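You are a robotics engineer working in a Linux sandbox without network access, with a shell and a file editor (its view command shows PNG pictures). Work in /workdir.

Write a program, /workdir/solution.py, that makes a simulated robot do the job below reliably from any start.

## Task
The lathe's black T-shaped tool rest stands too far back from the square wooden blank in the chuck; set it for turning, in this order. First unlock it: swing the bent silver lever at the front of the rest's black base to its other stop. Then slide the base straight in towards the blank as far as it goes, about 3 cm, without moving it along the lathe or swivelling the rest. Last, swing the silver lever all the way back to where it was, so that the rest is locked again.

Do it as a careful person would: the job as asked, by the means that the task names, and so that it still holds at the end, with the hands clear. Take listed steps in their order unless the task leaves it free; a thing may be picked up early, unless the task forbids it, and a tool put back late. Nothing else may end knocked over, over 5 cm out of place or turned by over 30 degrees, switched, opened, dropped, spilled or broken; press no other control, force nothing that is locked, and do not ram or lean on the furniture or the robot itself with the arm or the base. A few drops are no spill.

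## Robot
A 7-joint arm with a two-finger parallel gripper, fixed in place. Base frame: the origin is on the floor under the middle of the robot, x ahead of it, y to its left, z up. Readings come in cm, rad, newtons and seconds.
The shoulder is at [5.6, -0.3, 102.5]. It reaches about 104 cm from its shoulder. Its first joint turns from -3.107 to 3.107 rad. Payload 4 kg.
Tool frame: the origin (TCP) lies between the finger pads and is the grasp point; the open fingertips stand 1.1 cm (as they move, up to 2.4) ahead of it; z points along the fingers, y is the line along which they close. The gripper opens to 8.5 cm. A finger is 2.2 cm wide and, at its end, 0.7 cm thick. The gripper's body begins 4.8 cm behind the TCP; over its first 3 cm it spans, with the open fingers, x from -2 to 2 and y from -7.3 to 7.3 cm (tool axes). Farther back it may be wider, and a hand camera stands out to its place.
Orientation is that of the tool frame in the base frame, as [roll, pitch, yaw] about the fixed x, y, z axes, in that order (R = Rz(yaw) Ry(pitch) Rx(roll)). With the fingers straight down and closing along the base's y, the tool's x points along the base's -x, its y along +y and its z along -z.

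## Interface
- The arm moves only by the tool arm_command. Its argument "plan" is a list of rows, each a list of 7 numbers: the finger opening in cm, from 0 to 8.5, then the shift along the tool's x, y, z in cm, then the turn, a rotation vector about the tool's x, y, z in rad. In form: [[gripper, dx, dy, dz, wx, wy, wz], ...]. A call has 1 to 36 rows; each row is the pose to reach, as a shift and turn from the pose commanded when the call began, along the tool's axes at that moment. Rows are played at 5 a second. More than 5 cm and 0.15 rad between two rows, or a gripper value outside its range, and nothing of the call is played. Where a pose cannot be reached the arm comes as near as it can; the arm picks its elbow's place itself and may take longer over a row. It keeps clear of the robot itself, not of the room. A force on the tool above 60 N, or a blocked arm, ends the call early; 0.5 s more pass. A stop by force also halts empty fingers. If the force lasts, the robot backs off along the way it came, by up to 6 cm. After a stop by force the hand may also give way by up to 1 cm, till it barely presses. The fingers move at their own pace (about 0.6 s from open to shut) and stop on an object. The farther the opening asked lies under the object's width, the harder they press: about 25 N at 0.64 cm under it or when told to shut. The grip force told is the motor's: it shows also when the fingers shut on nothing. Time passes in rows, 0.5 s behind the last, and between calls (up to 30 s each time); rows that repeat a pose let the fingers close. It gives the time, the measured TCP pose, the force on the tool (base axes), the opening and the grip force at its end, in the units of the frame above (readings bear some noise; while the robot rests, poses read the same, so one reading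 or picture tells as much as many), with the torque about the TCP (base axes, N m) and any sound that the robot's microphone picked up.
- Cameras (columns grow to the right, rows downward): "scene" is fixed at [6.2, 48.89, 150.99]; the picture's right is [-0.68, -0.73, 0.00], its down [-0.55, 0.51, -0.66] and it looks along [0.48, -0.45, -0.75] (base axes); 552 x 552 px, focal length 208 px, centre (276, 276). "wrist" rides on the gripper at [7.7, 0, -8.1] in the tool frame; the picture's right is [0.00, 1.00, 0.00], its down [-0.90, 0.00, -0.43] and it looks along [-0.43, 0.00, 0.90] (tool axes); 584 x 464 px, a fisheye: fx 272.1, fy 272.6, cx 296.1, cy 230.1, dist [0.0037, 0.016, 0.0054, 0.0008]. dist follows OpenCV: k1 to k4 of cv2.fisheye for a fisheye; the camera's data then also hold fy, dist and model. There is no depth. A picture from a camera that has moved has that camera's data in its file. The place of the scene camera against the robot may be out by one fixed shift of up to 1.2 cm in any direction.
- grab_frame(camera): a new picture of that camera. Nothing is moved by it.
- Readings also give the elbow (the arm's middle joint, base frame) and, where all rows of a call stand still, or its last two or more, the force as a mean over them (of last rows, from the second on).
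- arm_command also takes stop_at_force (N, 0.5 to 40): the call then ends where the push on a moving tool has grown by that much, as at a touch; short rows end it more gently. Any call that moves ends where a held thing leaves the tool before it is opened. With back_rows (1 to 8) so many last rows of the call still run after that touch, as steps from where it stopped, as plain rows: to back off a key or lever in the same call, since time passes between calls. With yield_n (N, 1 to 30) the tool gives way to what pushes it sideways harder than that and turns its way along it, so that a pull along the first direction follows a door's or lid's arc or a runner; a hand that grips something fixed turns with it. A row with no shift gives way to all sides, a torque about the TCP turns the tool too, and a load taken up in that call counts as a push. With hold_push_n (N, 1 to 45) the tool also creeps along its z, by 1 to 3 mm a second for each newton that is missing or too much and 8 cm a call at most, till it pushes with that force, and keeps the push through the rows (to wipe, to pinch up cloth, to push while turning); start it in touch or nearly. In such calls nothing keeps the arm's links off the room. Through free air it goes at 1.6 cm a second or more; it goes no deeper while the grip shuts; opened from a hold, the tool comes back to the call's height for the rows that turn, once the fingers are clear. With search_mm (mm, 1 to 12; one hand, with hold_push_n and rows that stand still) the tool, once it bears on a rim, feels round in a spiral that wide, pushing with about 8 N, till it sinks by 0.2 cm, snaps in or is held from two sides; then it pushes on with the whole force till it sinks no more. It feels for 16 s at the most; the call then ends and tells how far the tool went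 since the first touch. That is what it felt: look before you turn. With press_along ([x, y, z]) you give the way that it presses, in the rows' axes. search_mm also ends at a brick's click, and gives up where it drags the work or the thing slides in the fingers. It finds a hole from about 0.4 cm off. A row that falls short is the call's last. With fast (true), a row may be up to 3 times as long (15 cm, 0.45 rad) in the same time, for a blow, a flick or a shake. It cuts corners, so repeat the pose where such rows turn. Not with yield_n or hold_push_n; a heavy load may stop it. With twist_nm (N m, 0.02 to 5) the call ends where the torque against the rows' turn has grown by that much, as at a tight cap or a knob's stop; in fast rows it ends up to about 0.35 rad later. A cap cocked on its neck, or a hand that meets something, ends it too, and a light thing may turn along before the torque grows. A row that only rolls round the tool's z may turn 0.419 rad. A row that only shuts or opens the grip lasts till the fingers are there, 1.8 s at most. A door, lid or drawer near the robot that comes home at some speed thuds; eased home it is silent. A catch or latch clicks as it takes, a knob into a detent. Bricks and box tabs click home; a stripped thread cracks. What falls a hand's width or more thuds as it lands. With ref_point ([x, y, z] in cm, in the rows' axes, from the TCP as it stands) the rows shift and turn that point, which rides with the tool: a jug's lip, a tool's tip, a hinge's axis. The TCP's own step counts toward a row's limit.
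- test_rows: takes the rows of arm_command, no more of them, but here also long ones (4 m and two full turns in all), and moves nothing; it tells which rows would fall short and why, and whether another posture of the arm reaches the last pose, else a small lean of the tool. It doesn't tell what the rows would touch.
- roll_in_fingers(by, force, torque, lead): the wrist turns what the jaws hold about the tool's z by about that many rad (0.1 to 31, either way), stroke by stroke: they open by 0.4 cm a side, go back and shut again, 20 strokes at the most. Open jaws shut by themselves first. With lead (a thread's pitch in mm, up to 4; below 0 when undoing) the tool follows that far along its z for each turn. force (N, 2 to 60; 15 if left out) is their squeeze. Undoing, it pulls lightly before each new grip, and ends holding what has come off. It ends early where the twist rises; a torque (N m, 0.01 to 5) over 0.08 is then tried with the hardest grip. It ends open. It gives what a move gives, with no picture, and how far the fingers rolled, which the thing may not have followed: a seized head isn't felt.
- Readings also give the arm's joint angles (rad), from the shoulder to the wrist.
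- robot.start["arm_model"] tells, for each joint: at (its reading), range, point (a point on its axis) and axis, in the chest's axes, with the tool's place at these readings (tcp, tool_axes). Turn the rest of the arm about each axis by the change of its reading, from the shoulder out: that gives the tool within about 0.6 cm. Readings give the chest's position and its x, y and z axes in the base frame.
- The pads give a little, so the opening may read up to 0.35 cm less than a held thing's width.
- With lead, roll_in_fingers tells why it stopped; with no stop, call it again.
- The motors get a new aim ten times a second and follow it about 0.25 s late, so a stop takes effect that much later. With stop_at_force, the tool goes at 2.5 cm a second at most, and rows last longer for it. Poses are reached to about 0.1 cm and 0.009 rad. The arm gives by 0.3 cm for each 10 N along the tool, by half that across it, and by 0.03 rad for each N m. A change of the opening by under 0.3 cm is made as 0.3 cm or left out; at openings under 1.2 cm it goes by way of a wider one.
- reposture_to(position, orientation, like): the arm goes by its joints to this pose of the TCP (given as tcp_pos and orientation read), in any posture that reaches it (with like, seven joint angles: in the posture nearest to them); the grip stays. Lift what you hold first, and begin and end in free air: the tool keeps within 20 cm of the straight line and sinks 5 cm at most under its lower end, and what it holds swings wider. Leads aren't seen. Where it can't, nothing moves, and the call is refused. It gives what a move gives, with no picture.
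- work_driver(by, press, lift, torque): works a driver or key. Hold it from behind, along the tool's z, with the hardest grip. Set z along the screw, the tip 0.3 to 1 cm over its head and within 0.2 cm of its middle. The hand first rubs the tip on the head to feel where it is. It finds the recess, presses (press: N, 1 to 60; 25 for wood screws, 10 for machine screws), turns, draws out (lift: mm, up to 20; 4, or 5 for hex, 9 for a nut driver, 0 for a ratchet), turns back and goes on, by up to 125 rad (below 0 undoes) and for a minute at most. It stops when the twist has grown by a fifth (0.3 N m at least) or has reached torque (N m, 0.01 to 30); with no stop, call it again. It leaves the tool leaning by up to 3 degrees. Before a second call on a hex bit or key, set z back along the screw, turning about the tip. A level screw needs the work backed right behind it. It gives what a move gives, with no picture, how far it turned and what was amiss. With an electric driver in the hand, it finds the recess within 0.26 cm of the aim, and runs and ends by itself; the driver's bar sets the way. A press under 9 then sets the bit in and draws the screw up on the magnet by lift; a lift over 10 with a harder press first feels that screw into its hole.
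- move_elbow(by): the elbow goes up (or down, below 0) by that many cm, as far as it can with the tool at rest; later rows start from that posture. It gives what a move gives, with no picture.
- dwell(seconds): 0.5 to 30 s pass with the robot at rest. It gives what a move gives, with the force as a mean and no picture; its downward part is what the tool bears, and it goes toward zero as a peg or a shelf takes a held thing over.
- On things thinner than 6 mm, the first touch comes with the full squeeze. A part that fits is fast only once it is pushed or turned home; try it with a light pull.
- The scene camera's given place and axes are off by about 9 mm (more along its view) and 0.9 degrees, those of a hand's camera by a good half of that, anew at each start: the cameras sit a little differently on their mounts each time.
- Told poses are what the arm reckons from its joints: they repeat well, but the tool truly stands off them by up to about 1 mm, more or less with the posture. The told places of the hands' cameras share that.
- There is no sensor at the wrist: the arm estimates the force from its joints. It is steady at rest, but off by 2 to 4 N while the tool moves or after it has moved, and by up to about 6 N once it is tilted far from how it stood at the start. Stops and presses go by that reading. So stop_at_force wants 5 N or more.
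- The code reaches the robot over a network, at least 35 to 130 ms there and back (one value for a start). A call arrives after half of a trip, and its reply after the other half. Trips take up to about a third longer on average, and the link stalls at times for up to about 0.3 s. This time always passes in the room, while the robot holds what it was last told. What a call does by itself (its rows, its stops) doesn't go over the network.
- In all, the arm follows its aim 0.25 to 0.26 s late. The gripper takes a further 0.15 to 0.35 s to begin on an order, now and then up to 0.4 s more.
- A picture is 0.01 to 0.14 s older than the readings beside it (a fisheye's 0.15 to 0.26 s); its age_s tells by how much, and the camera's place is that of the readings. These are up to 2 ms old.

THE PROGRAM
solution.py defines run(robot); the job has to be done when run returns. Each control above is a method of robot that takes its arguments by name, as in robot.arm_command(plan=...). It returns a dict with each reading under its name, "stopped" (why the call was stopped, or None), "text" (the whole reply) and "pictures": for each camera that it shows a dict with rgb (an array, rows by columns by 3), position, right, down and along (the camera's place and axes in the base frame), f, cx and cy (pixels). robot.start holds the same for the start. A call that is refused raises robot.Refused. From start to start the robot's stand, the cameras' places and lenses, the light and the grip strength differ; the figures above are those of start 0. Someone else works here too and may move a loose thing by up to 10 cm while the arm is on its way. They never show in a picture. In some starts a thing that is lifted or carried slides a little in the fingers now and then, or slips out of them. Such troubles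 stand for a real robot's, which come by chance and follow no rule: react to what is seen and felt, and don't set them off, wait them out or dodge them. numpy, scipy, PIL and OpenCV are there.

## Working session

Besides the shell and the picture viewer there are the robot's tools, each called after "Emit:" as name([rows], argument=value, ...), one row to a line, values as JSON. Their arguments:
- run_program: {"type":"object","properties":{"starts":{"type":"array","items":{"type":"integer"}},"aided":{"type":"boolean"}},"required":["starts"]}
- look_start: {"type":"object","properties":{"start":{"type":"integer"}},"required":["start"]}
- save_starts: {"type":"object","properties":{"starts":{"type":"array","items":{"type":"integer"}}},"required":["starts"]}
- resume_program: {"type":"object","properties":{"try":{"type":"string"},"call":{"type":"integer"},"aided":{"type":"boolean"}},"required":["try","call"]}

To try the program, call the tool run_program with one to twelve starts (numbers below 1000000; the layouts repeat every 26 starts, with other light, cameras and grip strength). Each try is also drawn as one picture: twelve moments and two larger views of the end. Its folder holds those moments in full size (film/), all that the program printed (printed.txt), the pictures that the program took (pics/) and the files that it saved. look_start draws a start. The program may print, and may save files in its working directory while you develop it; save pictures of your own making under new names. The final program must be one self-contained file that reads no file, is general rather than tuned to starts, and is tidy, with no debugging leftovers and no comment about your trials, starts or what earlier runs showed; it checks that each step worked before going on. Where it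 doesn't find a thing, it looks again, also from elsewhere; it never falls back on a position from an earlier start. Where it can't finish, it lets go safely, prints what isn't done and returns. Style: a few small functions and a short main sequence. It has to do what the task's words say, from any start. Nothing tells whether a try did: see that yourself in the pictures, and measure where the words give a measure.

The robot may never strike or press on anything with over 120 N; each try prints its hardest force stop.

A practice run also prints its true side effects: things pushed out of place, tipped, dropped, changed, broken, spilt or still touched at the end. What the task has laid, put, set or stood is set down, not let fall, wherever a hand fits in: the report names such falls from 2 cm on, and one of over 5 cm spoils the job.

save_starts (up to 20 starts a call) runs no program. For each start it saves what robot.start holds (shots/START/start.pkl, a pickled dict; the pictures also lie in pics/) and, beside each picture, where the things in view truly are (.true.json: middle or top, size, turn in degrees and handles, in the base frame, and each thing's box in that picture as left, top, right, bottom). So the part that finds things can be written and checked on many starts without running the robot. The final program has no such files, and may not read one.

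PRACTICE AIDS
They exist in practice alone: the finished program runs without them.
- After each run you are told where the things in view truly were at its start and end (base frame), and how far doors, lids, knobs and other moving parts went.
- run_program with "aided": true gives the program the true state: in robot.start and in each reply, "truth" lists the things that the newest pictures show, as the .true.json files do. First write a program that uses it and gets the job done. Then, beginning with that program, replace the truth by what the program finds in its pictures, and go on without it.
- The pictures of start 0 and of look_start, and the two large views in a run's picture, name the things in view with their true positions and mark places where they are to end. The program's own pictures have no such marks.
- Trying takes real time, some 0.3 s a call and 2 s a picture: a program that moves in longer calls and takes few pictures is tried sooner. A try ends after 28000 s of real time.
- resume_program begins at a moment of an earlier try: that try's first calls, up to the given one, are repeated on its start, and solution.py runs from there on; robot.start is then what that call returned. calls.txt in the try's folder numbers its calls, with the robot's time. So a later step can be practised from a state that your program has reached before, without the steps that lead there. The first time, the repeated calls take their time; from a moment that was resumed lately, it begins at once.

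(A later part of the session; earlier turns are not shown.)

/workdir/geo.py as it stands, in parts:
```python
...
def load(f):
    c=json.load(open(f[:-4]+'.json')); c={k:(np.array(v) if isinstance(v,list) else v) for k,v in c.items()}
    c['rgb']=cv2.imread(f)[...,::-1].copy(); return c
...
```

View /workdir/v.png

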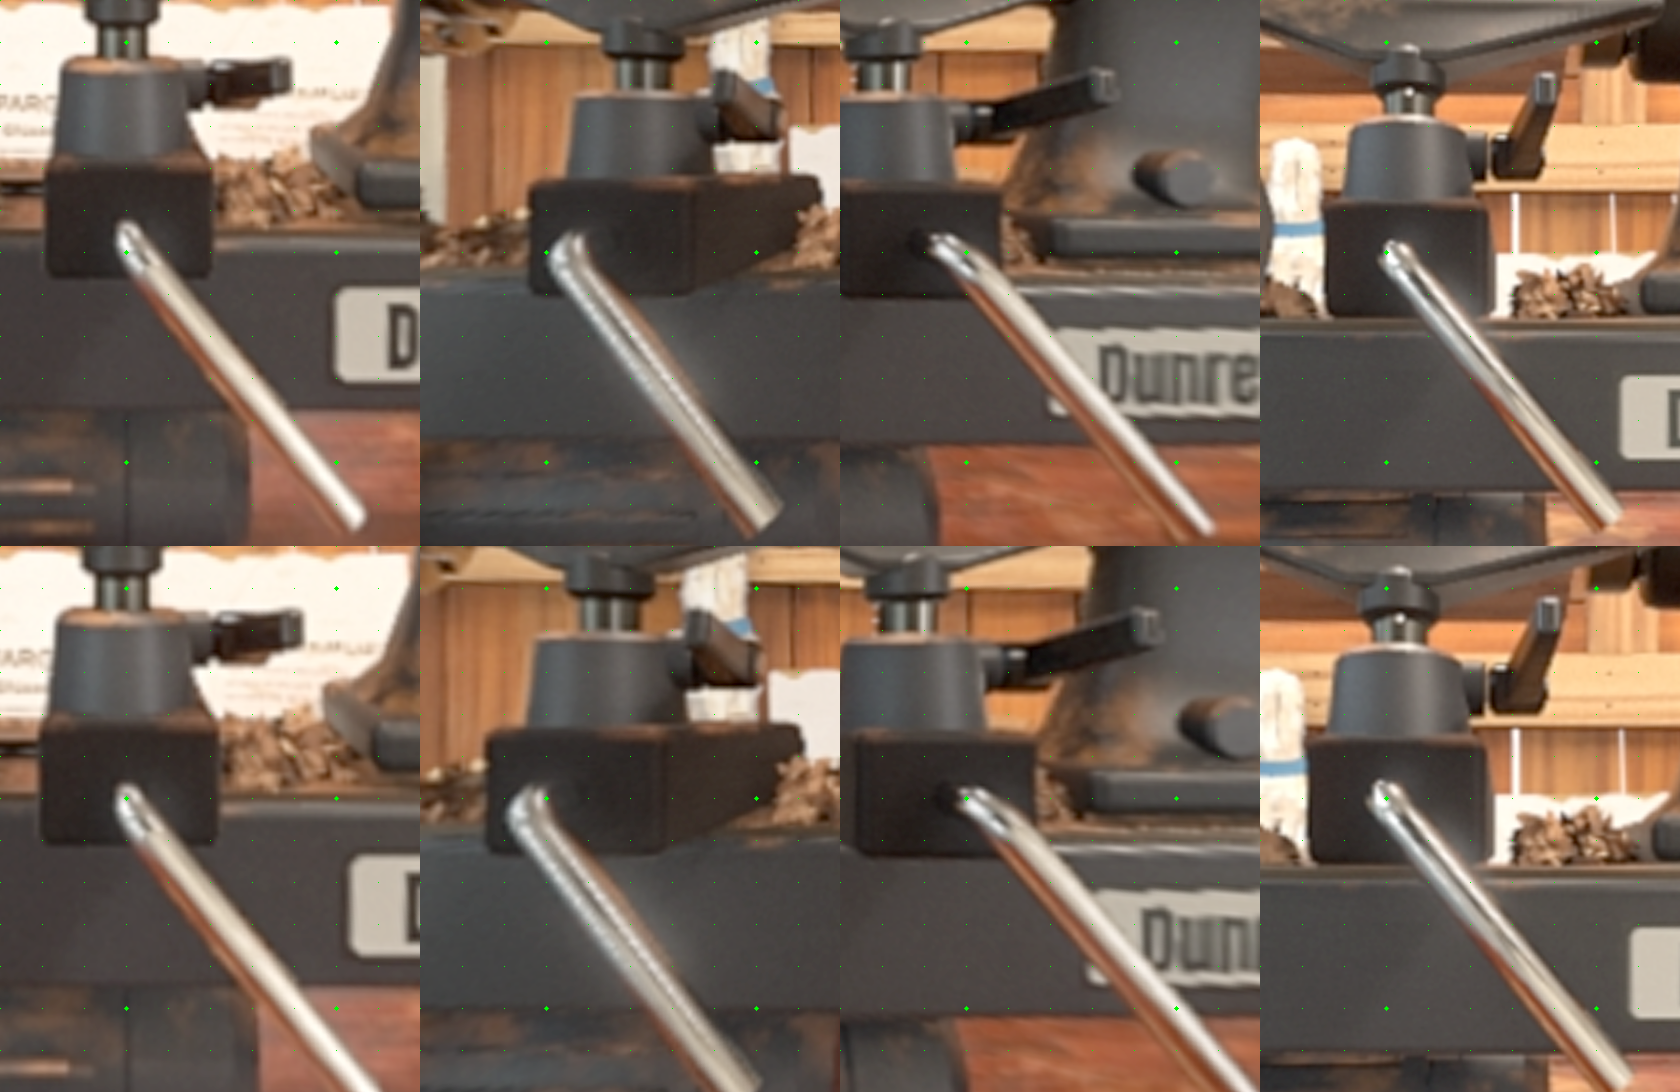

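```bash
cd /workdir; cat > head.py <<'E'
"""Set a lathe's tool rest for turning: unlock its base, slide it in, lock it again.

Lengths are in cm.  The lathe's frame has its origin in the middle of the yellow label on the
bed's front, x pointing in towards the blank, y along the bed to the headstock and z up.
A `model` holds the lathe's place (x, y, z, yaw), the wrist camera's error on its mount
(shift, turn) and how far bright things bloom in its pictures.
A `lever` holds the x of the lever's handle, the y of its axis and its angle from straight down.
"""
import cv2
import numpy as np
from scipy.ndimage import gaussian_filter1d, map_coordinates
from scipy.optimize import least_squares
from scipy.spatial.transform import Rotation

# The lathe's shape.  Marks on the bed's front: picture channel, middle (y, z), half size (y, z).
YELLOW, WHITE = 0, 1
MARKS = [(YELLOW, (0.0, 0.0), (3.19, 2.21)), (WHITE, (-37.05, -0.96), (8.14, 1.42))]
AXIS_Z = 4.19               # height of the lever's axis
LEVER_RAKE = 0.11           # the lever leans out from the base by this much for each cm
SWING = np.radians(60)      # from one stop of the lever to the other
COLLAR = (2.9, 2.6)         # front of the base's collar: behind the handle, above the axis
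TRAVEL = 3.0

# The hand.
GRIP_RADIUS = 6.8           # near the lever's end, clear of the small lever on the post
TILT = np.radians(27)
SHUT_TIP = 2.4              # the shut fingertips ahead of the TCP
MOUNT_SPREAD = np.array([0.4, 0.4, 0.4, 0.008, 0.008, 0.008, 0.5])


class Trouble(Exception):
    """A step could not be done."""


E
cat > see.py <<'E'
# ---------------------------------------------------------------- seeing

def prepare(picture):
    """Add the camera's axes and the yellow and white channels to a wrist picture."""
    rgb = picture["rgb"].astype(np.float32)
    axes = np.column_stack([picture[name] for name in ("right", "down", "along")])
    return dict(picture, axes=axes, channels=(rgb[..., :2].min(2) - rgb[..., 2], rgb.min(2)))


def to_base(model, points):
    return Rotation.from_euler("z", model[3]).apply(np.reshape(points, (-1, 3))).reshape(
        np.shape(points)) + model[:3]


def project(view, points, mount):
    """Pixels of base-frame points in a fisheye view."""
    seen = ((points - view["position"]) @ view["axes"] - mount[:3])
    seen = seen @ Rotation.from_rotvec(mount[3:6]).as_matrix()
    off_axis = np.hypot(seen[..., 0], seen[..., 1]) + 1e-9
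    angle = np.arctan2(off_axis, seen[..., 2])
    scale = angle * np.polyval([*view["dist"][::-1], 1], angle ** 2) / off_axis
    return seen[..., :2] * scale[..., None] * (view["f"], view["fy"]) + (view["cx"], view["cy"])


def locate(view, model, points):
    """Pixels of lathe-frame points."""
    return project(view, to_base(model, points), model[4:])


def sample(image, pixels):
    return map_coordinates(image, [pixels[..., 1], pixels[..., 0]], order=1, cval=np.nan)


def outline(mark):
    """Points round a mark's edge, with the outward normal at each."""
    _, middle, half = mark
    count = 2 + int(half[0] / 2)
    spots = [(y, side, 0, side) for y in np.linspace(-1, 1, 2 * count + 1)[1::2] for side in (-1, 1)]
    spots = np.array(spots + [(side, z, side, 0) for z in (-1 / 3, 1 / 3) for side in (-1, 1)])
    return np.insert(middle + spots[:, :2] * half, 0, 0, 1), np.insert(spots[:, 2:], 0, 0, 1)


def find_edges(view, model, reach):
    """The marks' edges near their expected place: model points, pixels and pixel normals."""
    steps, spread = np.linspace(-reach, reach, 41), np.linspace(-0.5, 0.5, 7)
    found = []
    for mark in MARKS:
        for point, normal in zip(*outline(mark)):
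            along = np.cross((1, 0, 0), normal)
            patch = point + steps[:, None, None] * normal + spread[:, None] * along
            profile = sample(view["channels"][mark[0]], locate(view, model, patch)).mean(1)
            fall = -gaussian_filter1d(profile, 1.4 / reach, order=1, mode="nearest")
            k = int(np.argmax(fall))
            if np.isnan(fall).any() or k in (0, 40) or profile[:k].max() - profile[k:].min() < 20:
                continue
            before, top, after = fall[k - 1:k + 2]
            edge = point + normal * reach / 20 * (k - 20 + (before - after) / (before - 2 * top + after) / 2)
            here, ahead, outside = locate(view, model, edge + 0.1 * np.array([0 * along, along, normal]))
            across = np.array([ahead[1] - here[1], here[0] - ahead[0]])
            across *= np.sign(across @ (outside - here)) / np.linalg.norm(across)
            found.append([*point, *here, *across])
    return np.reshape(found, (-1, 7))


def fit_model(views, model):
    """Fit the lathe's place and the camera's mount to the marks; also the share of edges that fit."""
    def misses(guess):
        return np.concatenate([((locate(view, guess, e[:, :3]) - e[:, 3:5]) * e[:, 5:]).sum(1) + guess[10]
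                               for view, e in zip(views, edges)])

    for reach in (1.0, 0.7, 0.4):
        edges = [find_edges(view, model, reach) for view in views]
        if sum(map(len, edges)) < 12:
            return model, 0.0
        model = least_squares(lambda guess: np.r_[misses(guess), 0.5 * guess[4:] / MOUNT_SPREAD],
                              model, loss="soft_l1", f_scale=0.5, x_scale="jac").x
    expected = len(views) * sum(len(outline(mark)[0]) for mark in MARKS)
    return model, np.sum(np.abs(misses(model)) < 0.8) / expected


def yellow_rays(view):
    """Directions to the largest yellow patches of a view."""
    yellow = cv2.GaussianBlur(view["channels"][YELLOW], (0, 0), 1.5)
    rgb = cv2.GaussianBlur(view["rgb"].astype(np.float32), (0, 0), 1.5)
    mask = (yellow > 25) & (yellow > 0.3 * rgb.max(2)) & (rgb[..., 1] > 0.78 * rgb[..., 0])
    _, _, stats, middles = cv2.connectedComponentsWithStats(mask.astype(np.uint8))
    lens = np.array([[view["f"], 0, view["cx"]], [0, view["fy"], view["cy"]], [0, 0, 1.0]])
    for k in 1 + np.argsort(-stats[1:, cv2.CC_STAT_AREA])[:5]:
        flat = cv2.fisheye.undistortPoints(middles[k].reshape(1, 1, 2), lens, np.array(view["dist"]))
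        ray = view["axes"] @ np.append(flat, 1)
        yield ray / np.linalg.norm(ray)


def guess_model(view, ray):
    """The distance and yaw at which the marks stand out most, with the label on this ray."""
    places = view["position"] + np.geomspace(15, 110, 160)[:, None] * ray
    yaws = np.arctan2(ray[1], ray[0]) + np.radians(np.arange(-75, 75, 0.75))
    channels = [cv2.morphologyEx(c, cv2.MORPH_CLOSE, np.ones((3, 3))) for c in view["channels"]]
    score = np.ones((len(yaws), len(places)))
    for mark in MARKS:
        points, normals = outline(mark)
        rims = np.array([points - 0.5 * normals, points + 0.5 * normals])
        rims = np.array([to_base((0, 0, 0, yaw), rims) for yaw in yaws])
        values = sample(channels[mark[0]], project(view, rims[:, None] + places[:, None, None], np.zeros(6)))
        contrast = np.nan_to_num(values[:, :, 0] - values[:, :, 1])
        score *= np.clip(contrast, -40, 40).mean(2).clip(0)
    i, j = np.unravel_index(score.argmax(), score.shape)
    return np.r_[places[j], yaws[i], np.zeros(7)]


def spot_lathe(view):
    """The model of the lathe if this view shows both its marks, else None."""
    for ray in yellow_rays(view):
        model, share = fit_model([view], guess_model(view, ray))
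        if share > 0.75:
            return model
    return None


def lever_score(views, model, xs, ys, angle):
    """How well a bright rod shows in the views, for each x and y of a lever at this angle."""
    outward, across = lever_axes(angle)
    radii = np.linspace(1, 7.8, 12)[:, None]
    rod = radii * outward + (GRIP_RADIUS - radii) * (LEVER_RAKE, 0, 0)
    lines = rod + np.array([-0.85, -0.15, 0.15, 0.85])[:, None, None] * across
    hubs = np.stack(np.meshgrid(xs, ys, AXIS_Z, indexing="ij"), -1)
    score = 0
    for view in views:
        white = sample(view["channels"][WHITE], locate(view, model, hubs[..., None, :] + lines))
        white = np.log(white + 15)
        ridge = white[:, :, 1:3].mean(2) - white[:, :, [0, 3]].max(2)
        score = score + np.tanh(2 * np.nan_to_num(ridge)).mean(2) / len(views)
    return score


def spot_lever(views, model):
    """Search the bed's front for the silver lever, coarsely and then finely; also its score."""
    best, spans, counts = np.array([-6.5, -22.0, 1.2]), np.array([4.0, 17.0, 0.7]), (17, 115, 29)
    for _ in range(3):
        grid = [b + np.linspace(-s, s, n) for b, s, n in zip(best, spans, counts)]
        score = np.stack([lever_score(views, model, *grid[:2], angle) for angle in grid[2]], -1)
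        best = np.array([g[k] for g, k in zip(grid, np.unravel_index(score.argmax(), score.shape))])
        spans, counts = 3 * spans / (np.array(counts) - 1), (11, 11, 11)
    return best, score.max()


def lever_axes(angle):
    """Directions out along the lever and across it, the way it swings to unlock."""
    sin, cos = np.sin(angle), np.cos(angle)
    return np.array([0, -sin, -cos]), np.array([0, -cos, sin])


E
cat > t1.py <<'E'
exec(open('head.py').read()+open('see.py').read())
import glob,re,sys,time
from geo import load
np.set_printoptions(precision=2,suppress=True,linewidth=170)
def truepose(d):
    m=re.search(r'PIVOT \[(.*)\] (\S+)',open(d+'/printed.txt').read())
    p=np.array([*map(float,m[1].split(',')),np.radians(float(m[2]))]); p[:3]=to_base(p,[6.25,22.13,-4.185]); return p
def err(m,p): return np.r_[Rotation.from_euler('z',-p[3]).apply(to_base(m,[-6.25,-22.13,4.185])-to_base(p,[-6.25,-22.13,4.185])),np.degrees(m[3]-p[3])]
if __name__=='__main__':
  for d in sum([sorted(glob.glob(p)) for p in sys.argv[1:]],[]):
    p=truepose(d); V=[prepare(load(f)) for f in sorted(glob.glob(d+'/pics/*wrist.png'))[1:]]; print(d); m0=None
    for v in V[:-2]:
        t=time.time(); sh=[]
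        for ray in yellow_rays(v):
            m,s=fit_model([v],guess_model(v,ray)); sh.append(round(s,2))
            if s>.75: print('   found',err(m,p)); m0=m if m0 is None else m0
        print('  ',sh,round(time.time()-t,1))
    t=time.time(); m,s=fit_model(V[-4:],m0); print('  fit',err(m,p),s,m[4:],round(time.time()-t,1))
    for sub in(V[-4:],V[-4:-2],V[-3:]):
        t=time.time(); l,s=spot_lever(sub,m); print('  lever',l-[-7.85,-22.13,0],np.degrees(l[2]).round(1),round(s,2),round(time.time()-t,1))
E
python3 t1.py 'runs/006_*'
```

```text
runs/006_start0
   [np.float64(0.46), 0.0, 0.0, 0.0] 0.8
   found [-0.06 -0.41 -0.18 -0.66]
   [np.float64(1.0), 0.0, 0.0, 0.0, 0.0] 0.9
   found [ 0.04 -0.47 -0.15 -0.59]
   [np.float64(1.0), 0.0] 0.3
   found [-0.01 -0.32 -0.17 -0.81]
   [np.float64(1.0), 0.0] 0.4
   found [ 0.2  -0.28 -0.17 -0.79]
   [np.float64(1.0)] 0.2
  fit [ 0.08  0.01 -0.05 -0.06] 0.9326923076923077 [ 0.04  0.16  0.04  0.    0.01 -0.    0.28] 0.1
  lever [-0.06  0.26  0.74] 42.4 0.95 0.9
  lever [-0.46 -0.17  0.72] 41.3 0.97 0.5
  lever [-0.04  0.28  0.74] 42.4 0.94 0.7
runs/006_start11
   found [ 0.73  0.54 -0.19  0.32]
   [np.float64(1.0)] 0.3
   found [ 0.78  0.1  -0.34  0.34]
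   [np.float64(1.0), 0.0, 0.0] 0.5
   found [ 0.73  0.5  -0.28 -0.04]
   [np.float64(1.0), 0.0, 0.0] 0.5
   found [ 0.57  0.79  0.06 -0.09]
   [np.float64(1.0)] 0.2
  fit [-0.06 -0.15  0.25 -0.08] 1.0 [-0.59 -0.   -0.98 -0.    0.    0.01  0.38] 0.1
  lever [-0.26  0.09  0.73] 42.1 0.95 1.0
  lever [-0.15  0.07  0.72] 41.5 0.95 0.5
  lever [0.95 1.17 0.75] 43.0 0.95 0.7
runs/006_start14
   [] 0.0
   found [-0.2  -0.58  0.3  -0.27]
   [np.float64(1.0), 0.0, 0.0] 0.6
   found [ 0.1  -0.57  0.34 -0.16]
   [np.float64(1.0)] 0.2
   found [ 0.15 -0.45  0.35 -0.21]
   [np.float64(1.0)] 0.2
   found [ 0.22 -0.31  0.44 -0.35]
   [np.float64(1.0)] 0.2
  fit [-0.07  0.07 -0.06 -0.05] 0.8942307692307693 [ 0.38 -0.43 -0.03  0.    0.    0.    0.42] 0.1
  lever [-0.15  0.29  0.75] 42.7 0.93 0.9
  lever [-0.55 -0.25  0.72] 41.0 0.96 0.5
  lever [0.04 0.63 0.75] 43.2 0.94 0.7
runs/006_start7
   [0.0, 0.0, 0.0] 0.6
   found [-0.25 -0.01 -0.36  0.37]
   [np.float64(1.0), 0.0] 0.4
   found [-0.17 -0.18 -0.38  0.29]
   [np.float64(1.0), 0.0] 0.4
   found [ 0.06 -0.14 -0.38  0.3 ]
   [np.float64(1.0)] 0.2
  fit [0.01 0.01 0.05 0.  ] 0.8846153846153846 [ 0.27  0.4  -0.08 -0.   -0.    0.    0.52] 0.1
  lever [-0.21  0.15  0.74] 42.6 0.96 1.0
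  lever [-0.54 -0.14  0.73] 42.0 0.97 0.5
  lever [-0.2   0.16  0.74] 42.4 0.96 0.7
```

```bash
cd /workdir; cat > t2.py <<'E'
from t1 import *
rows=[]
for d in sum([sorted(glob.glob(p)) for p in sys.argv[1:]],[]):
    p=truepose(d); V=[prepare(load(f)) for f in sorted(glob.glob(d+'/pics/*wrist.png'))[1:]][-4:]
    m=spot_lathe(V[0]); m,s=fit_model(V,m); row=[]
    o,a=lever_axes(np.radians(40))
    for v in V:
        r=np.arange(-1.5,9.5,.025)[:,None,None]; s=np.arange(-1.5,1.5,.025)[None,:,None]
        X=np.array([-7.85,-22.13,AXIS_Z])+r*o+(GRIP_RADIUS-r)*np.array([LEVER_RAKE,0,0])
        cam=Rotation.from_euler('z',-m[3]).apply(v['position']-m[:3]); n=np.cross(X-cam,o); n/=np.linalg.norm(n,axis=-1,keepdims=True); n*=np.sign(n@a)[...,None]
        px=locate(v,m,X+s*n).astype(np.float32)
        im=cv2.remap(v['rgb'],px[...,0],px[...,1],cv2.INTER_CUBIC); im=(255*(im/255.)**.7).astype(np.uint8)
        im[::8,60]=(0,255,0); im[::8,42]=(0,255,255); im[::8,78]=(0,255,255); im[60,::4]=(0,255,0); im[int(9.8*40),::4]=(0,255,0)
        row.append(im)
    rows.append(np.hstack(row))
while len(rows)%2: rows.append(rows[0]*0)
cv2.imwrite('v.png',cv2.resize(np.vstack([np.hstack(rows[i:i+2]) for i in range(0,len(rows),2)]),None,fx=1.5,fy=1.5)[...,::-1])
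E
python3 t2.py 'runs/006_*'
```

```text
(no output)
```

View /workdir/v.png

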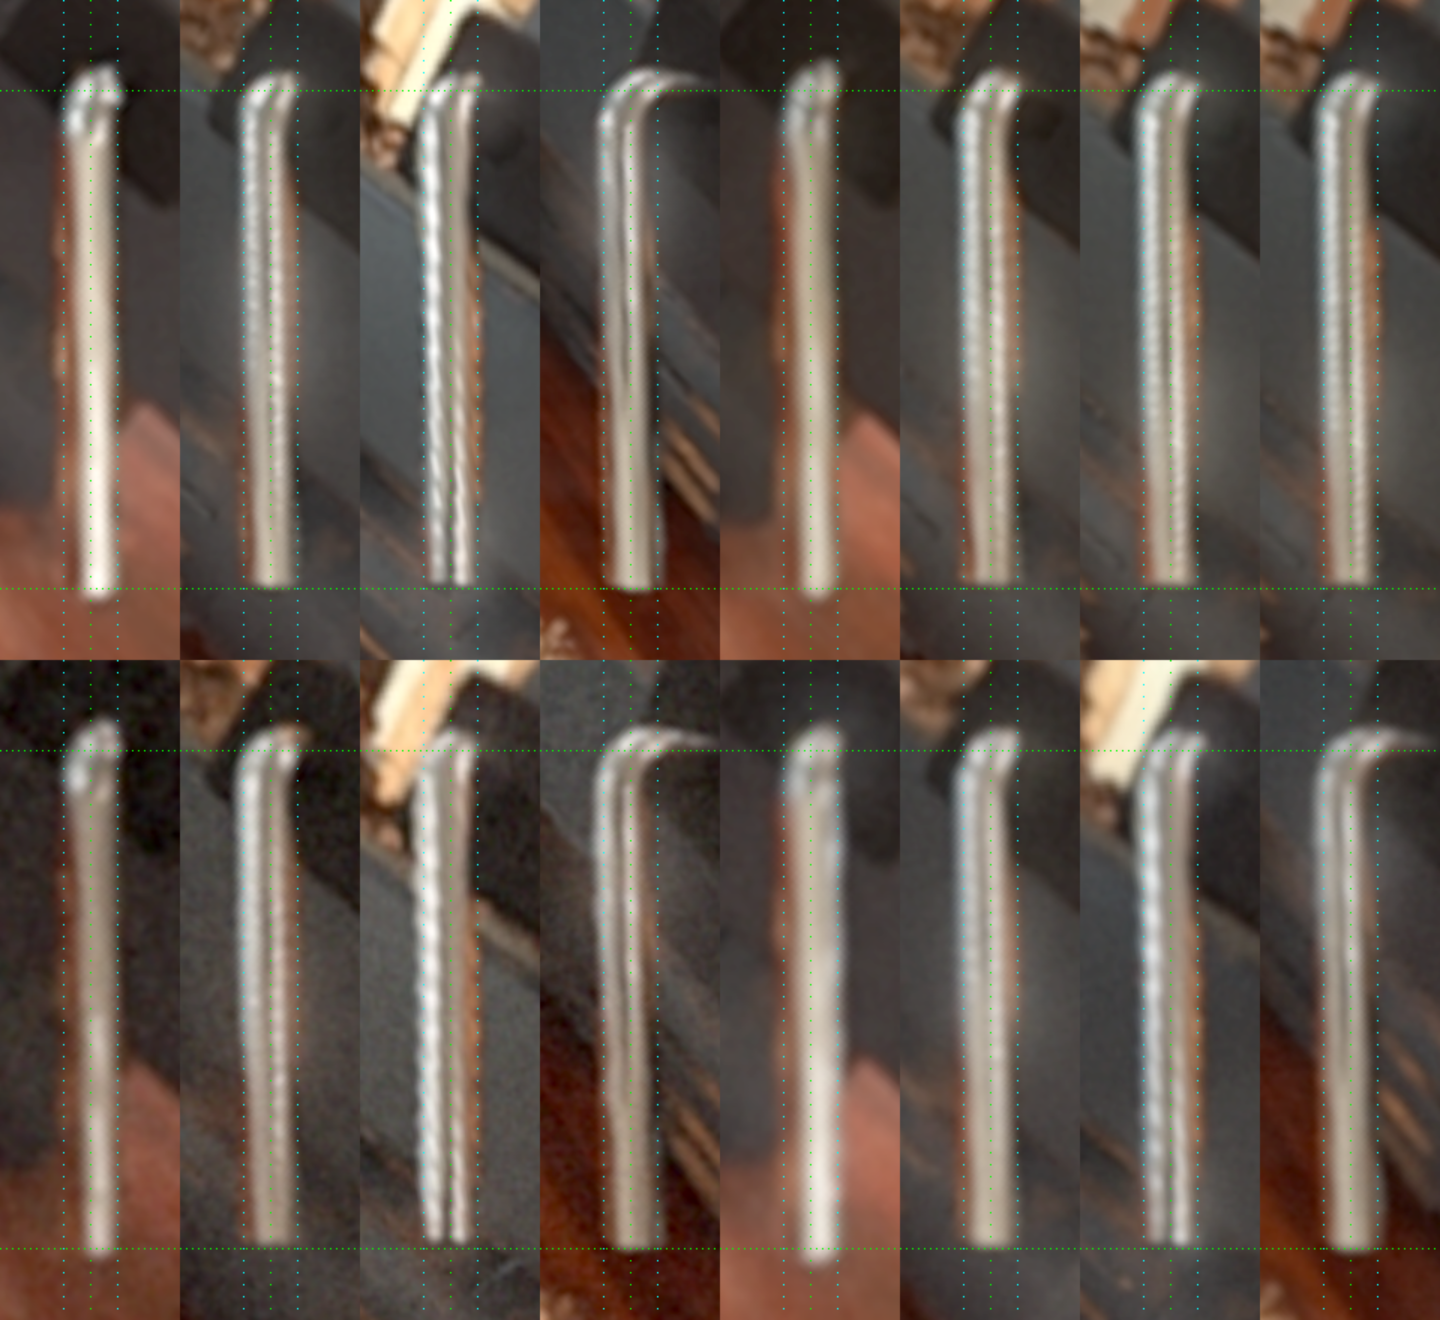

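```bash
cd /workdir; cat > e4.py <<'E'
def say(r):
    ex=[l for l in r['text'].split('\n') if not l.startswith(('t:','tcp_pos','orientation','ft_','grip_w','grasp_f','joint angles','elbow','chest','joints allow','mean force'))]
    s=''
    for t in r.get('truth',[]):
        if t['name'] in('tool rest base lever','tool rest base'): s+=f" {t['name'][10:]}={t['now']}"
        if t['name']=='tool rest base lever': s+=f" {t['pivot']}"
    print('>',r['t'],r['tcp_pos'],'F',r['ft_force'],'T',r['ft_torque'],'g',r['grip_width'],'q',np.round(r['joint angles'],1).tolist(),r['stopped'] or '',ex or '',s)

class Arm:
    def __init__(s,robot): s.robot,s.now=robot,robot.start
    @property
    def pose(s): return np.array(s.now['tcp_pos']),Rotation.from_euler('xyz',s.now['orientation'])
    def follow(s,poses,grip,**kw):
        p0,R0=s.pose
        s.now=s.robot.arm_command(plan=[[grip,*map(float,R0.inv().apply(p-p0)),*map(float,(R0.inv()*R).as_rotvec())] for p,R in poses],**kw); say(s.now)
    def line(s,p,R,step=3.):
        p0,R0=s.pose; w=(R0.inv()*R).as_rotvec()
        n=int(np.ceil(max(np.linalg.norm(p-p0)/step,np.linalg.norm(w)/.12,.1)))
        return [(p0+(p-p0)*k,R0*Rotation.from_rotvec(w*k)) for k in np.r_[np.arange(1,n+1)/n,1]]
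    def go(s,p,R,grip,step=3.,**kw): s.follow(s.line(p,R,step),grip,**kw)
    def look(s,tag):
        r=s.robot.grab_frame(camera='wrist')
        print('LOOK',tag,[(t['name'][10:],t['now'],t.get('pivot')) for t in r['truth'] if t['name'] in('tool rest base lever','tool rest base')])
def aim(yaw,pitch,roll=0): return Rotation.from_euler('ZYZ',[yaw,90+pitch,roll],degrees=True)
def run(robot):
    a=Arm(robot)
    L=[t for t in robot.start['truth'] if t['name']=='tool rest base lever'][0]
    P=np.array(L['pivot']); Y=np.arctan2(-L['axis'][1],-L['axis'][0]); print('PIVOT',P.tolist(),np.degrees(Y))
    W=Rotation.from_euler('z',Y); u=W.apply([1,0,0])
    def at(off,R): return P+W.apply(off),W*R
    S=np.array([6.,0,0]); d=a.pose[0]-S; b0=np.arctan2(d[1],d[0]); d=P-S; b1=np.arctan2(d[1],d[0])
    p,R=a.pose; a.go(np.array([*p[:2],127]),R,8.5)
    for k in (0,1,-1,2):
        b=b0-np.radians(15)-np.sign(b0)*k*np.radians(30)
        p=S+[31*np.cos(b),31*np.sin(b),121]
        a.now=robot.reposture_to(position=p.tolist(),orientation=aim(np.degrees(b)+20,54).as_euler('xyz').tolist(),like=[float(b)-.2,-.2,0,1.8,-.5,1.2,-2.5]); say(a.now)
        a.look(f'survey {np.degrees(b-b1)+20:.0f}')
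        if abs(np.degrees(b-b1)+20)<25: break
    for yaw,pitch,roll,off in[(8,52,0,(-15,-2,9)),(25,38,0,(-10,-8,4)),(8,30,-90,(-9,-6,5)),(15,25,-45,(-9,-7,0))]:
        a.go(*at(off,aim(yaw,pitch,roll)),8.5); a.look('near')
    def hand(A,back,x=0):
        o,t=lever_axes(np.radians(A)); z=np.cos(TILT)*np.array([1,0,0])-np.sin(TILT)*t
        return at(np.array([x-1.55,0,0])+GRIP_RADIUS*o-(1+back)*z,Rotation.from_matrix(np.column_stack([o,np.cross(z,o),z])))
    def swing(steps,**kw):
        p,R=a.pose; T=[Rotation.from_rotvec(-u*np.radians(x)) for x in steps]
        a.follow([(P+t.apply(p-P),t*R) for t in T],0,**kw)
        print('   swung',np.degrees((a.pose[1]*R.inv()).as_rotvec()@-u).round(1))
    a.go(*hand(40,4),3); a.go(*hand(40,0),3,.5,stop_at_force=10); a.go(*a.pose,0); a.look('grip')
    swing(np.r_[np.arange(4,53,4),np.arange(53,69)],stop_at_force=12); a.look('swung')
    a.go(*a.pose,2.5); a.go(*hand(100,5),2.5)
    for yaw,pitch,roll,off in[(8,30,-90,(-9,-6,7)),(5,25,-60,(-9,-4,0))]:
        a.go(*at(off,aim(yaw,pitch,roll)),8.5); a.look('open')
    R=aim(0,27,-90); z=R.apply([0,0,1]); c=np.array([1.3,0,2.6])-2.4*z
    a.go(*at(c-[5,0,0],R),0)
    a.go(*at(c-[1,0,0],R),0,1,stop_at_force=10)
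    for x in(-.3,.3,1,2): a.go(*at(c+[x,0,0],R),0,.2,stop_at_force=25); print('   tip',W.inv().apply(a.pose[0]-P)-c)
    a.go(*at(c+[4,0,0],R),0,.15,stop_at_force=12); print('   tip',W.inv().apply(a.pose[0]-P)-c); a.look('pushed')
    a.go(*at(c-[4,0,0],R),0)
    for yaw,pitch,roll,off in[(5,25,-60,(-6,-4,0)),(8,30,-90,(-6,-6,7))]:
        a.go(*at(off,aim(yaw,pitch,roll)),8.5); a.look('in')
    a.go(*hand(100,4,3),2.5); a.go(*hand(100,0,3),2.5,.5,stop_at_force=10); a.go(*a.pose,0); a.look('grip')
    p,R=a.pose; a.go(p+.1*u,R,0)
    swing(-np.r_[np.arange(4,53,4),np.arange(53,69)],stop_at_force=12); a.look('swung')
    a.go(*a.pose,3); a.go(*hand(40,5,3),3)
    for yaw,pitch,roll,off in[(15,25,-45,(-6,-7,0)),(8,52,0,(-12,-2,9))]:
        a.go(*at(off,aim(yaw,pitch,roll)),8.5); a.look('done')
E
cat head.py see.py e4.py > solution.py
```

```text
(no output)
```

Emit:
run_program(starts=[6], aided=true)

```text
start 6: the program crashed; ended at 17 s after 4 calls; force stops 0; side effects: none; picture: runs/007_start6/film.png
truly, at the start (base frame, cm): tool rest base lever middle [57.4, -11.1, 100.0], turned to -0.0 degrees (shut 0.0, open 60.0); tool rest base middle [64.8, -9.1, 102.9], slid to 3.0 (shut 0.0, open 3.0); second chuck jaw middle [67.3, 3.3, 113.5], slid to 0.0 (shut 0.0, open 0.3); spindle handwheel middle [70.0, 14.1, 113.0], turned to 0.0 degrees (shut 0.0, open 360.0); chuck scroll ring middle [70.0, 5.9, 113.0], turned to 0.0 degrees (shut 0.0, open 150.0); clump of shavings on the lathe bed by the headstoc middle [66.8, 5.0, 101.8], turned -90.0 degrees; belt tension lever middle [62.2, 8.7, 92.2], turned to -0.0 degrees (shut 0.0, open 80.0); third chuck jaw middle [69.5, 3.3, 110.3], slid to 0.0 (shut 0.0, open 0.3); tool rest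 middle [62.1, -9.6, 110.4], turned to -0.0 degrees (shut -60.0, open 60.0); first chuck jaw middle [70.5, 3.3, 115.7], slid to 0.0 (shut 0.0, open 0.3); tool rest post lever middle [60.7, -12.4, 106.0], turned to 0.0 degrees (shut 0.0, open 70.0); clump of shavings on the lathe bed under the blank middle [67.1, -1.9, 101.3], turned -90.0 degrees; walnut blank middle [70.0, -5.6, 113.0], turned -90.0 degrees
truly, at the end (base frame, cm): tool rest base lever middle [57.4, -11.1, 100.0], turned to -0.0 degrees (shut 0.0, open 60.0); tool rest base middle [64.8, -9.1, 102.9], slid to 3.0 (shut 0.0, open 3.0); second chuck jaw middle [67.3, 3.3, 113.5], slid to 0.0 (shut 0.0, open 0.3); tool rest middle [62.1, -9.6, 110.4], turned to -0.0 degrees (shut -60.0, open 60.0); tool rest post middle [61.6, -8.9, 104.7], slid to -0.0 (shut 0.0, open 2.2); chuck scroll ring middle [70.0, 5.9, 113.0], turned to 0.0 degrees (shut 0.0, open 150.0); first chuck jaw middle [70.5, 3.3, 115.7], slid to 0.0 (shut 0.0, open 0.3); spindle handwheel middle [70.0, 14.1, 113.0], turned to 0.0 degrees (shut 0.0, open 360.0); third chuck jaw middle [69.5, 3.3, 110.3], slid to 0.0 (shut 0.0, open 0.3); tool rest post lever middle [60.7, -12.4, 106.0], turned to 0.0 degrees (shut 0.0, open 70.0); clump of shavings on the lathe bed by the headstoc middle [66.8, 5.0, 101.8], turned -90.0 degrees; walnut blank middle [70.0, -5.6, 113.0], turned -90.0 degrees; clump of shavings on the lathe bed under the blank middle [67.1, -1.9, 101.3], turned -90.0 degrees; belt tension lever middle [62.2, 8.7, 92.2], turned to -0.0 degrees (shut 0.0, open 80.0); live centre middle [70.0, -15.8, 113.0], turned to -0.0 degrees (shut 0.0, open 360.0); clump of shavings on the rear way of the lathe bed middle [73.3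, 1.9, 101.1], turned -90.0 degrees
truly, parts that move: tool rest base lever turns from 0 (shut) to 60 (open) degrees: -0 at the start, -0 to -0 on the way, -0 at the end; tool rest base slides from 0 (shut) to 30 (open) mm: 30 at the start, 30 to 30 on the way, 30 at the end; second chuck jaw slides from 0 (shut) to 3 (open) mm: 0 at the start, 0 to 0 on the way, 0 at the end; spindle handwheel turns from 0 (shut) to 360 (open) degrees: 0 at the start, 0 to 0 on the way, 0 at the end; chuck scroll ring turns from 0 (shut) to 150 (open) degrees: 0 at the start, 0 to 0 on the way, 0 at the end; belt tension lever turns from 0 (shut) to 80 (open) degrees: -0 at the start, -0 to -0 on the way, -0 at the end; third chuck jaw slides from 0 (shut) to 3 (open) mm: 0 at the start, 0 to 0 on the way, 0 at the end; tool rest turns from -60 (shut) to 60 (open) degrees: -0 at the start, -0 to -0 on the way, -0 at the end
PIVOT [58.5, -9.1, 102.5] -0.0
> 1.6 [33.8, 16.46, 126.96] F [-0.5, -0.4, -1.2] T [0.15, -0.05, -0.03] g 8.53 q [0.4, 0.1, -0.2, 1.0, 0.0, 2.0, 2.6]    base lever=-0.0 [58.5, -9.1, 102.5] base=3.0
> 16.5 [35.84, 8.36, 121.01] F [-1.1, 0.6, -0.8] T [-0.01, -0.32, -0.12] g 8.53 q [-0.1, -0.4, 0.0, 1.8, -0.4, 1.3, -2.3]    base lever=-0.0 [58.5, -9.1, 102.5] base=3.0
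LOOK survey 45 [('base lever', -0.0, [58.5, -9.1, 102.5]), ('base', 3.0, None)]
Traceback (most recent call last):
  File "solution.py", line 222, in run
    a.now=robot.reposture_to(position=p.tolist(),orientation=aim(np.degrees(b)+20,54).as_euler('xyz').tolist(),like=[float(b)-.2,-.2,0,1.8,-.5,1.2,-2.5]); say(a.now)
          ~~~~~~~~~~~~~~~~~~^^^^^^^^^^^^^^^^^^^^^^^^^^^^^^^^^^^^^^^^^^^^^^^^^^^^^^^^^^^^^^^^^^^^^^^^^^^^^^^^^^^^^^^^^^^^^^^^^^^^^^^^^^^^^^^^^^^^^^^^^^^^^
Refused: it found no way there; nothing moved
```

```bash
cd /workdir; python3 - <<'E'
s=open('e4.py').read()
i=s.index("    p,R=a.pose; a.go(np.array([*p[:2],127])"); j=s.index("    for yaw,pitch,roll,off in[(8,52,0,(-15")
s=s[:i]+'''    for k in (0,1,-1,2):
        b=b0-np.sign(b0)*k*np.radians(30)
        a.go(S+[33*np.cos(b),33*np.sin(b),125],aim(np.degrees(b)+5,56),8.5)
        a.look(f'survey {np.degrees(b-b1)+5:.0f}')
        if abs(np.degrees(b-b1)+5)<25: break
    p,R=at((-14,-6,23),aim(15,65,-20)); b=np.arctan2(*(p-S)[1::-1])
    a.now=robot.reposture_to(position=p.tolist(),orientation=R.as_euler('xyz').tolist(),like=[float(b),.2,0,1.2,-.5,1.5,-1.8]); say(a.now)
'''+s[j:].replace("(8,52,0,(-15,-2,9))","(10,52,0,(-13,-3,8))")
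s=s.replace("print('   swung'","print('   swung'")
open('e4.py','w').write(s)
E
cat head.py see.py e4.py > solution.py
```

```text
(no output)
```

Emit:
run_program(starts=[6], aided=true)

```text
start 6: the program ran to its end; ended at 88 s after 51 calls; force stops 0; side effects: none; picture: runs/008_start6/film.png
truly, at the start (base frame, cm): tool rest base lever middle [57.4, -11.1, 100.0], turned to -0.0 degrees (shut 0.0, open 60.0); tool rest base middle [64.8, -9.1, 102.9], slid to 3.0 (shut 0.0, open 3.0); second chuck jaw middle [67.3, 3.3, 113.5], slid to 0.0 (shut 0.0, open 0.3); spindle handwheel middle [70.0, 14.1, 113.0], turned to 0.0 degrees (shut 0.0, open 360.0); chuck scroll ring middle [70.0, 5.9, 113.0], turned to 0.0 degrees (shut 0.0, open 150.0); clump of shavings on the lathe bed by the headstoc middle [66.8, 5.0, 101.8], turned -90.0 degrees; belt tension lever middle [62.2, 8.7, 92.2], turned to -0.0 degrees (shut 0.0, open 80.0); third chuck jaw middle [69.5, 3.3, 110.3], slid to 0.0 (shut 0.0, open 0.3); tool rest middle [62.1, -9.6, 110.4], turned to -0.0 degrees (shut -60.0, open 60.0); first chuck jaw middle [70.5, 3.3, 115.7], slid to 0.0 (shut 0.0, open 0.3); tool rest post lever middle [60.7, -12.4, 106.0], turned to 0.0 degrees (shut 0.0, open 70.0); clump of shavings on the lathe bed under the blank middle [67.1, -1.9, 101.3], turned -90.0 degrees; walnut blank middle [70.0, -5.6, 113.0], turned -90.0 degrees
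truly, at the end (base frame, cm): tool rest base lever middle [61.6, -11.0, 100.0], turned to -0.0 degrees (shut 0.0, open 60.0); tool rest base middle [69.0, -8.9, 102.9], slid to -1.17 (shut 0.0, open 3.0); tool rest post lever middle [64.9, -12.2, 106.0], turned to 0.3 degrees (shut 0.0, open 70.0); tool rest middle [66.3, -9.4, 110.4], turned to -0.0 degrees (shut -60.0, open 60.0); tool rest post middle [65.8, -8.7, 104.7], slid to -0.01 (shut 0.0, open 2.2); clump of shavings on the lathe bed by the tailstoc middle [66.9, -14.1, 101.4], turned -90.0 degrees; live centre middle [70.0, -15.8, 113.0], turned to -0.0 degrees (shut 0.0, open 360.0); walnut blank middle [70.0, -5.6, 113.0], turned -90.0 degrees; clump of shavings on the lathe bed under the blank middle [67.1, -1.9, 101.3], turned -90.0 degrees; second chuck jaw middle [67.3, 3.3, 113.5], slid to 0.0 (shut 0.0, open 0.3); tailstock quill middle [70.0, -20.7, 113.0], slid to -0.0 (shut 0.0, open 4.0); third chuck jaw middle [69.5, 3.3, 110.3], slid to 0.0 (shut 0.0, open 0.3); tailstock middle [70.5, -23.4, 106.8], slid to 0.0 (shut 0.0, open 20.0); clump of shavings on the lathe bed by the headstoc middle [66.8, 5.0, 101.8], turned -90.0 degrees; first chuck jaw middle [70.5, 3.3, 115.7], slid to 0.0 (shut 0.0, open 0.3); clump of shavings before the tool rest middle [59.5, -6.2, 86.8], turned -90.0 degrees
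truly, parts that move: tool rest base lever turns from 0 (shut) to 60 (open) degrees: -0 at the start, -0 to 60 on the way, -0 at the end; tool rest base slides from 0 (shut) to 30 (open) mm: 30 at the start, -12 to 30 on the way, -11.7 at the end; second chuck jaw slides from 0 (shut) to 3 (open) mm: 0 at the start, 0 to 0 on the way, 0 at the end; spindle handwheel turns from 0 (shut) to 360 (open) degrees: 0 at the start, 0 to 0 on the way, 0 at the end; chuck scroll ring turns from 0 (shut) to 150 (open) degrees: 0 at the start, 0 to 0 on the way, 0 at the end; belt tension lever turns from 0 (shut) to 80 (open) degrees: -0 at the start, -0 to -0 on the way, -0 at the end; third chuck jaw slides from 0 (shut) to 3 (open) mm: 0 at the start, 0 to 0 on the way, 0 at the end; tool rest turns from -60 (shut) to 60 (open) degrees: -0 at the start, -0 to -0 on the way, -0 at the end
)]
> 62.6 [54.07, -8.96, 106.33] F [-0.5, 0.9, -1.8] T [0.03, -0.15, -0.06] g 0.0 q [0.1, 0.1, 0.5, 2.4, -2.3, 0.6, 1.0]    base lever=59.7 [62.7, -8.9, 102.5] base=-1.2
> 64.4 [52.53, -13.15, 102.45] F [0.2, 0.3, 0.1] T [0.03, 0.01, -0.09] g 8.53 q [-0.2, 0.2, 0.6, 2.4, -2.0, 1.0, 0.5]    base lever=59.7 [62.7, -8.9, 102.5] base=-1.2
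LOOK in [('base lever', 59.7, [62.7, -8.9, 102.5]), ('base', -1.2, None)]
> 66.4 [52.5, -15.09, 109.59] F [0.1, -0.2, -2.1] T [0.14, -0.26, -0.09] g 8.53 q [-0.2, 0.1, 0.6, 2.2, -1.5, 0.8, 0.5]    base lever=59.7 [62.7, -8.9, 102.5] base=-1.2
LOOK in [('base lever', 59.7, [62.7, -8.9, 102.5]), ('base', -1.2, None)]
> 68.1 [55.44, -15.34, 105.87] F [-0.1, -1.1, -1.5] T [0.14, -0.06, 0.07] g 2.52 q [-0.0, 0.1, 0.6, 2.3, -2.2, 0.6, 1.1]    base lever=59.7 [62.7, -8.9, 102.5] base=-1.2
> 70.6 [59.11, -15.73, 104.16] F [-0.7, -0.8, -0.6] T [0.1, -0.16, 0.05] g 2.52 q [0.0, 0.3, 0.6, 2.3, -2.3, 0.7, 1.1]    base lever=59.7 [62.7, -8.9, 102.5] base=-1.2
> 72.2 [59.24, -15.66, 104.51] F [1.5, 2.3, 4.4] T [0.55, -0.26, -0.54] g 1.0 q [0.0, 0.3, 0.6, 2.3, -2.3, 0.7, 1.1]    base lever=59.7 [62.7, -8.9, 102.5] base=-1.19
LOOK grip [('base lever', 59.7, [62.7, -8.9, 102.5]), ('base', -1.19, None)]
> 73.3 [59.23, -15.66, 104.53] F [-0.6, 2.8, 5.1] T [0.56, -0.26, -0.58] g 1.0 q [0.0, 0.3, 0.6, 2.3, -2.3, 0.7, 1.1]    base lever=59.8 [62.7, -8.9, 102.5] base=-1.18
> 79.7 [59.24, -14.1, 97.54] F [3.7, -4.5, 9.9] T [-0.73, -0.49, -0.05] g 1.08 q [-0.5, 0.7, 0.3, 2.2, -1.9, 1.4, 0.2]    base lever=-0.0 [62.7, -8.9, 102.5] base=-1.17
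   swung -65.3
LOOK swung [('base lever', -0.0, [62.7, -8.9, 102.5]), ('base', -1.17, None)]
> 81.6 [59.24, -14.11, 97.53] F [0.8, -1.2, 1.2] T [0.11, 0.17, 0.21] g 2.96 q [-0.5, 0.7, 0.3, 2.2, -1.9, 1.4, 0.2]    base lever=-0.0 [62.7, -8.9, 102.5] base=-1.17
> 82.8 [54.43, -15.19, 98.32] F [0.5, -0.5, -1.9] T [0.05, -0.2, 0.14] g 2.96 q [-0.6, 0.6, 0.4, 2.2, -1.8, 1.4, 0.2]    base lever=-0.0 [62.7, -8.9, 102.5] base=-1.17
> 84.5 [52.58, -16.08, 102.52] F [-0.9, 0.9, -1.7] T [0.15, -0.44, -0.14] g 8.48 q [-0.5, 0.4, 0.5, 2.3, -1.7, 1.2, 0.1]    base lever=-0.0 [62.7, -8.9, 102.5] base=-1.17
LOOK done [('base lever', -0.0, [62.7, -8.9, 102.5]), ('base', -1.17, None)]
> 87.8 [46.43, -11.08, 111.55] F [-1.9, -0.6, -1.4] T [0.18, -0.18, -0.09] g 8.48 q [-0.6, -0.1, 0.0, 2.0, -0.6, 0.8, -2.2]    base lever=-0.0 [62.7, -8.9, 102.5] base=-1.17
LOOK done [('base lever', -0.0, [62.7, -8.9, 102.5]), ('base', -1.17, None)]
```

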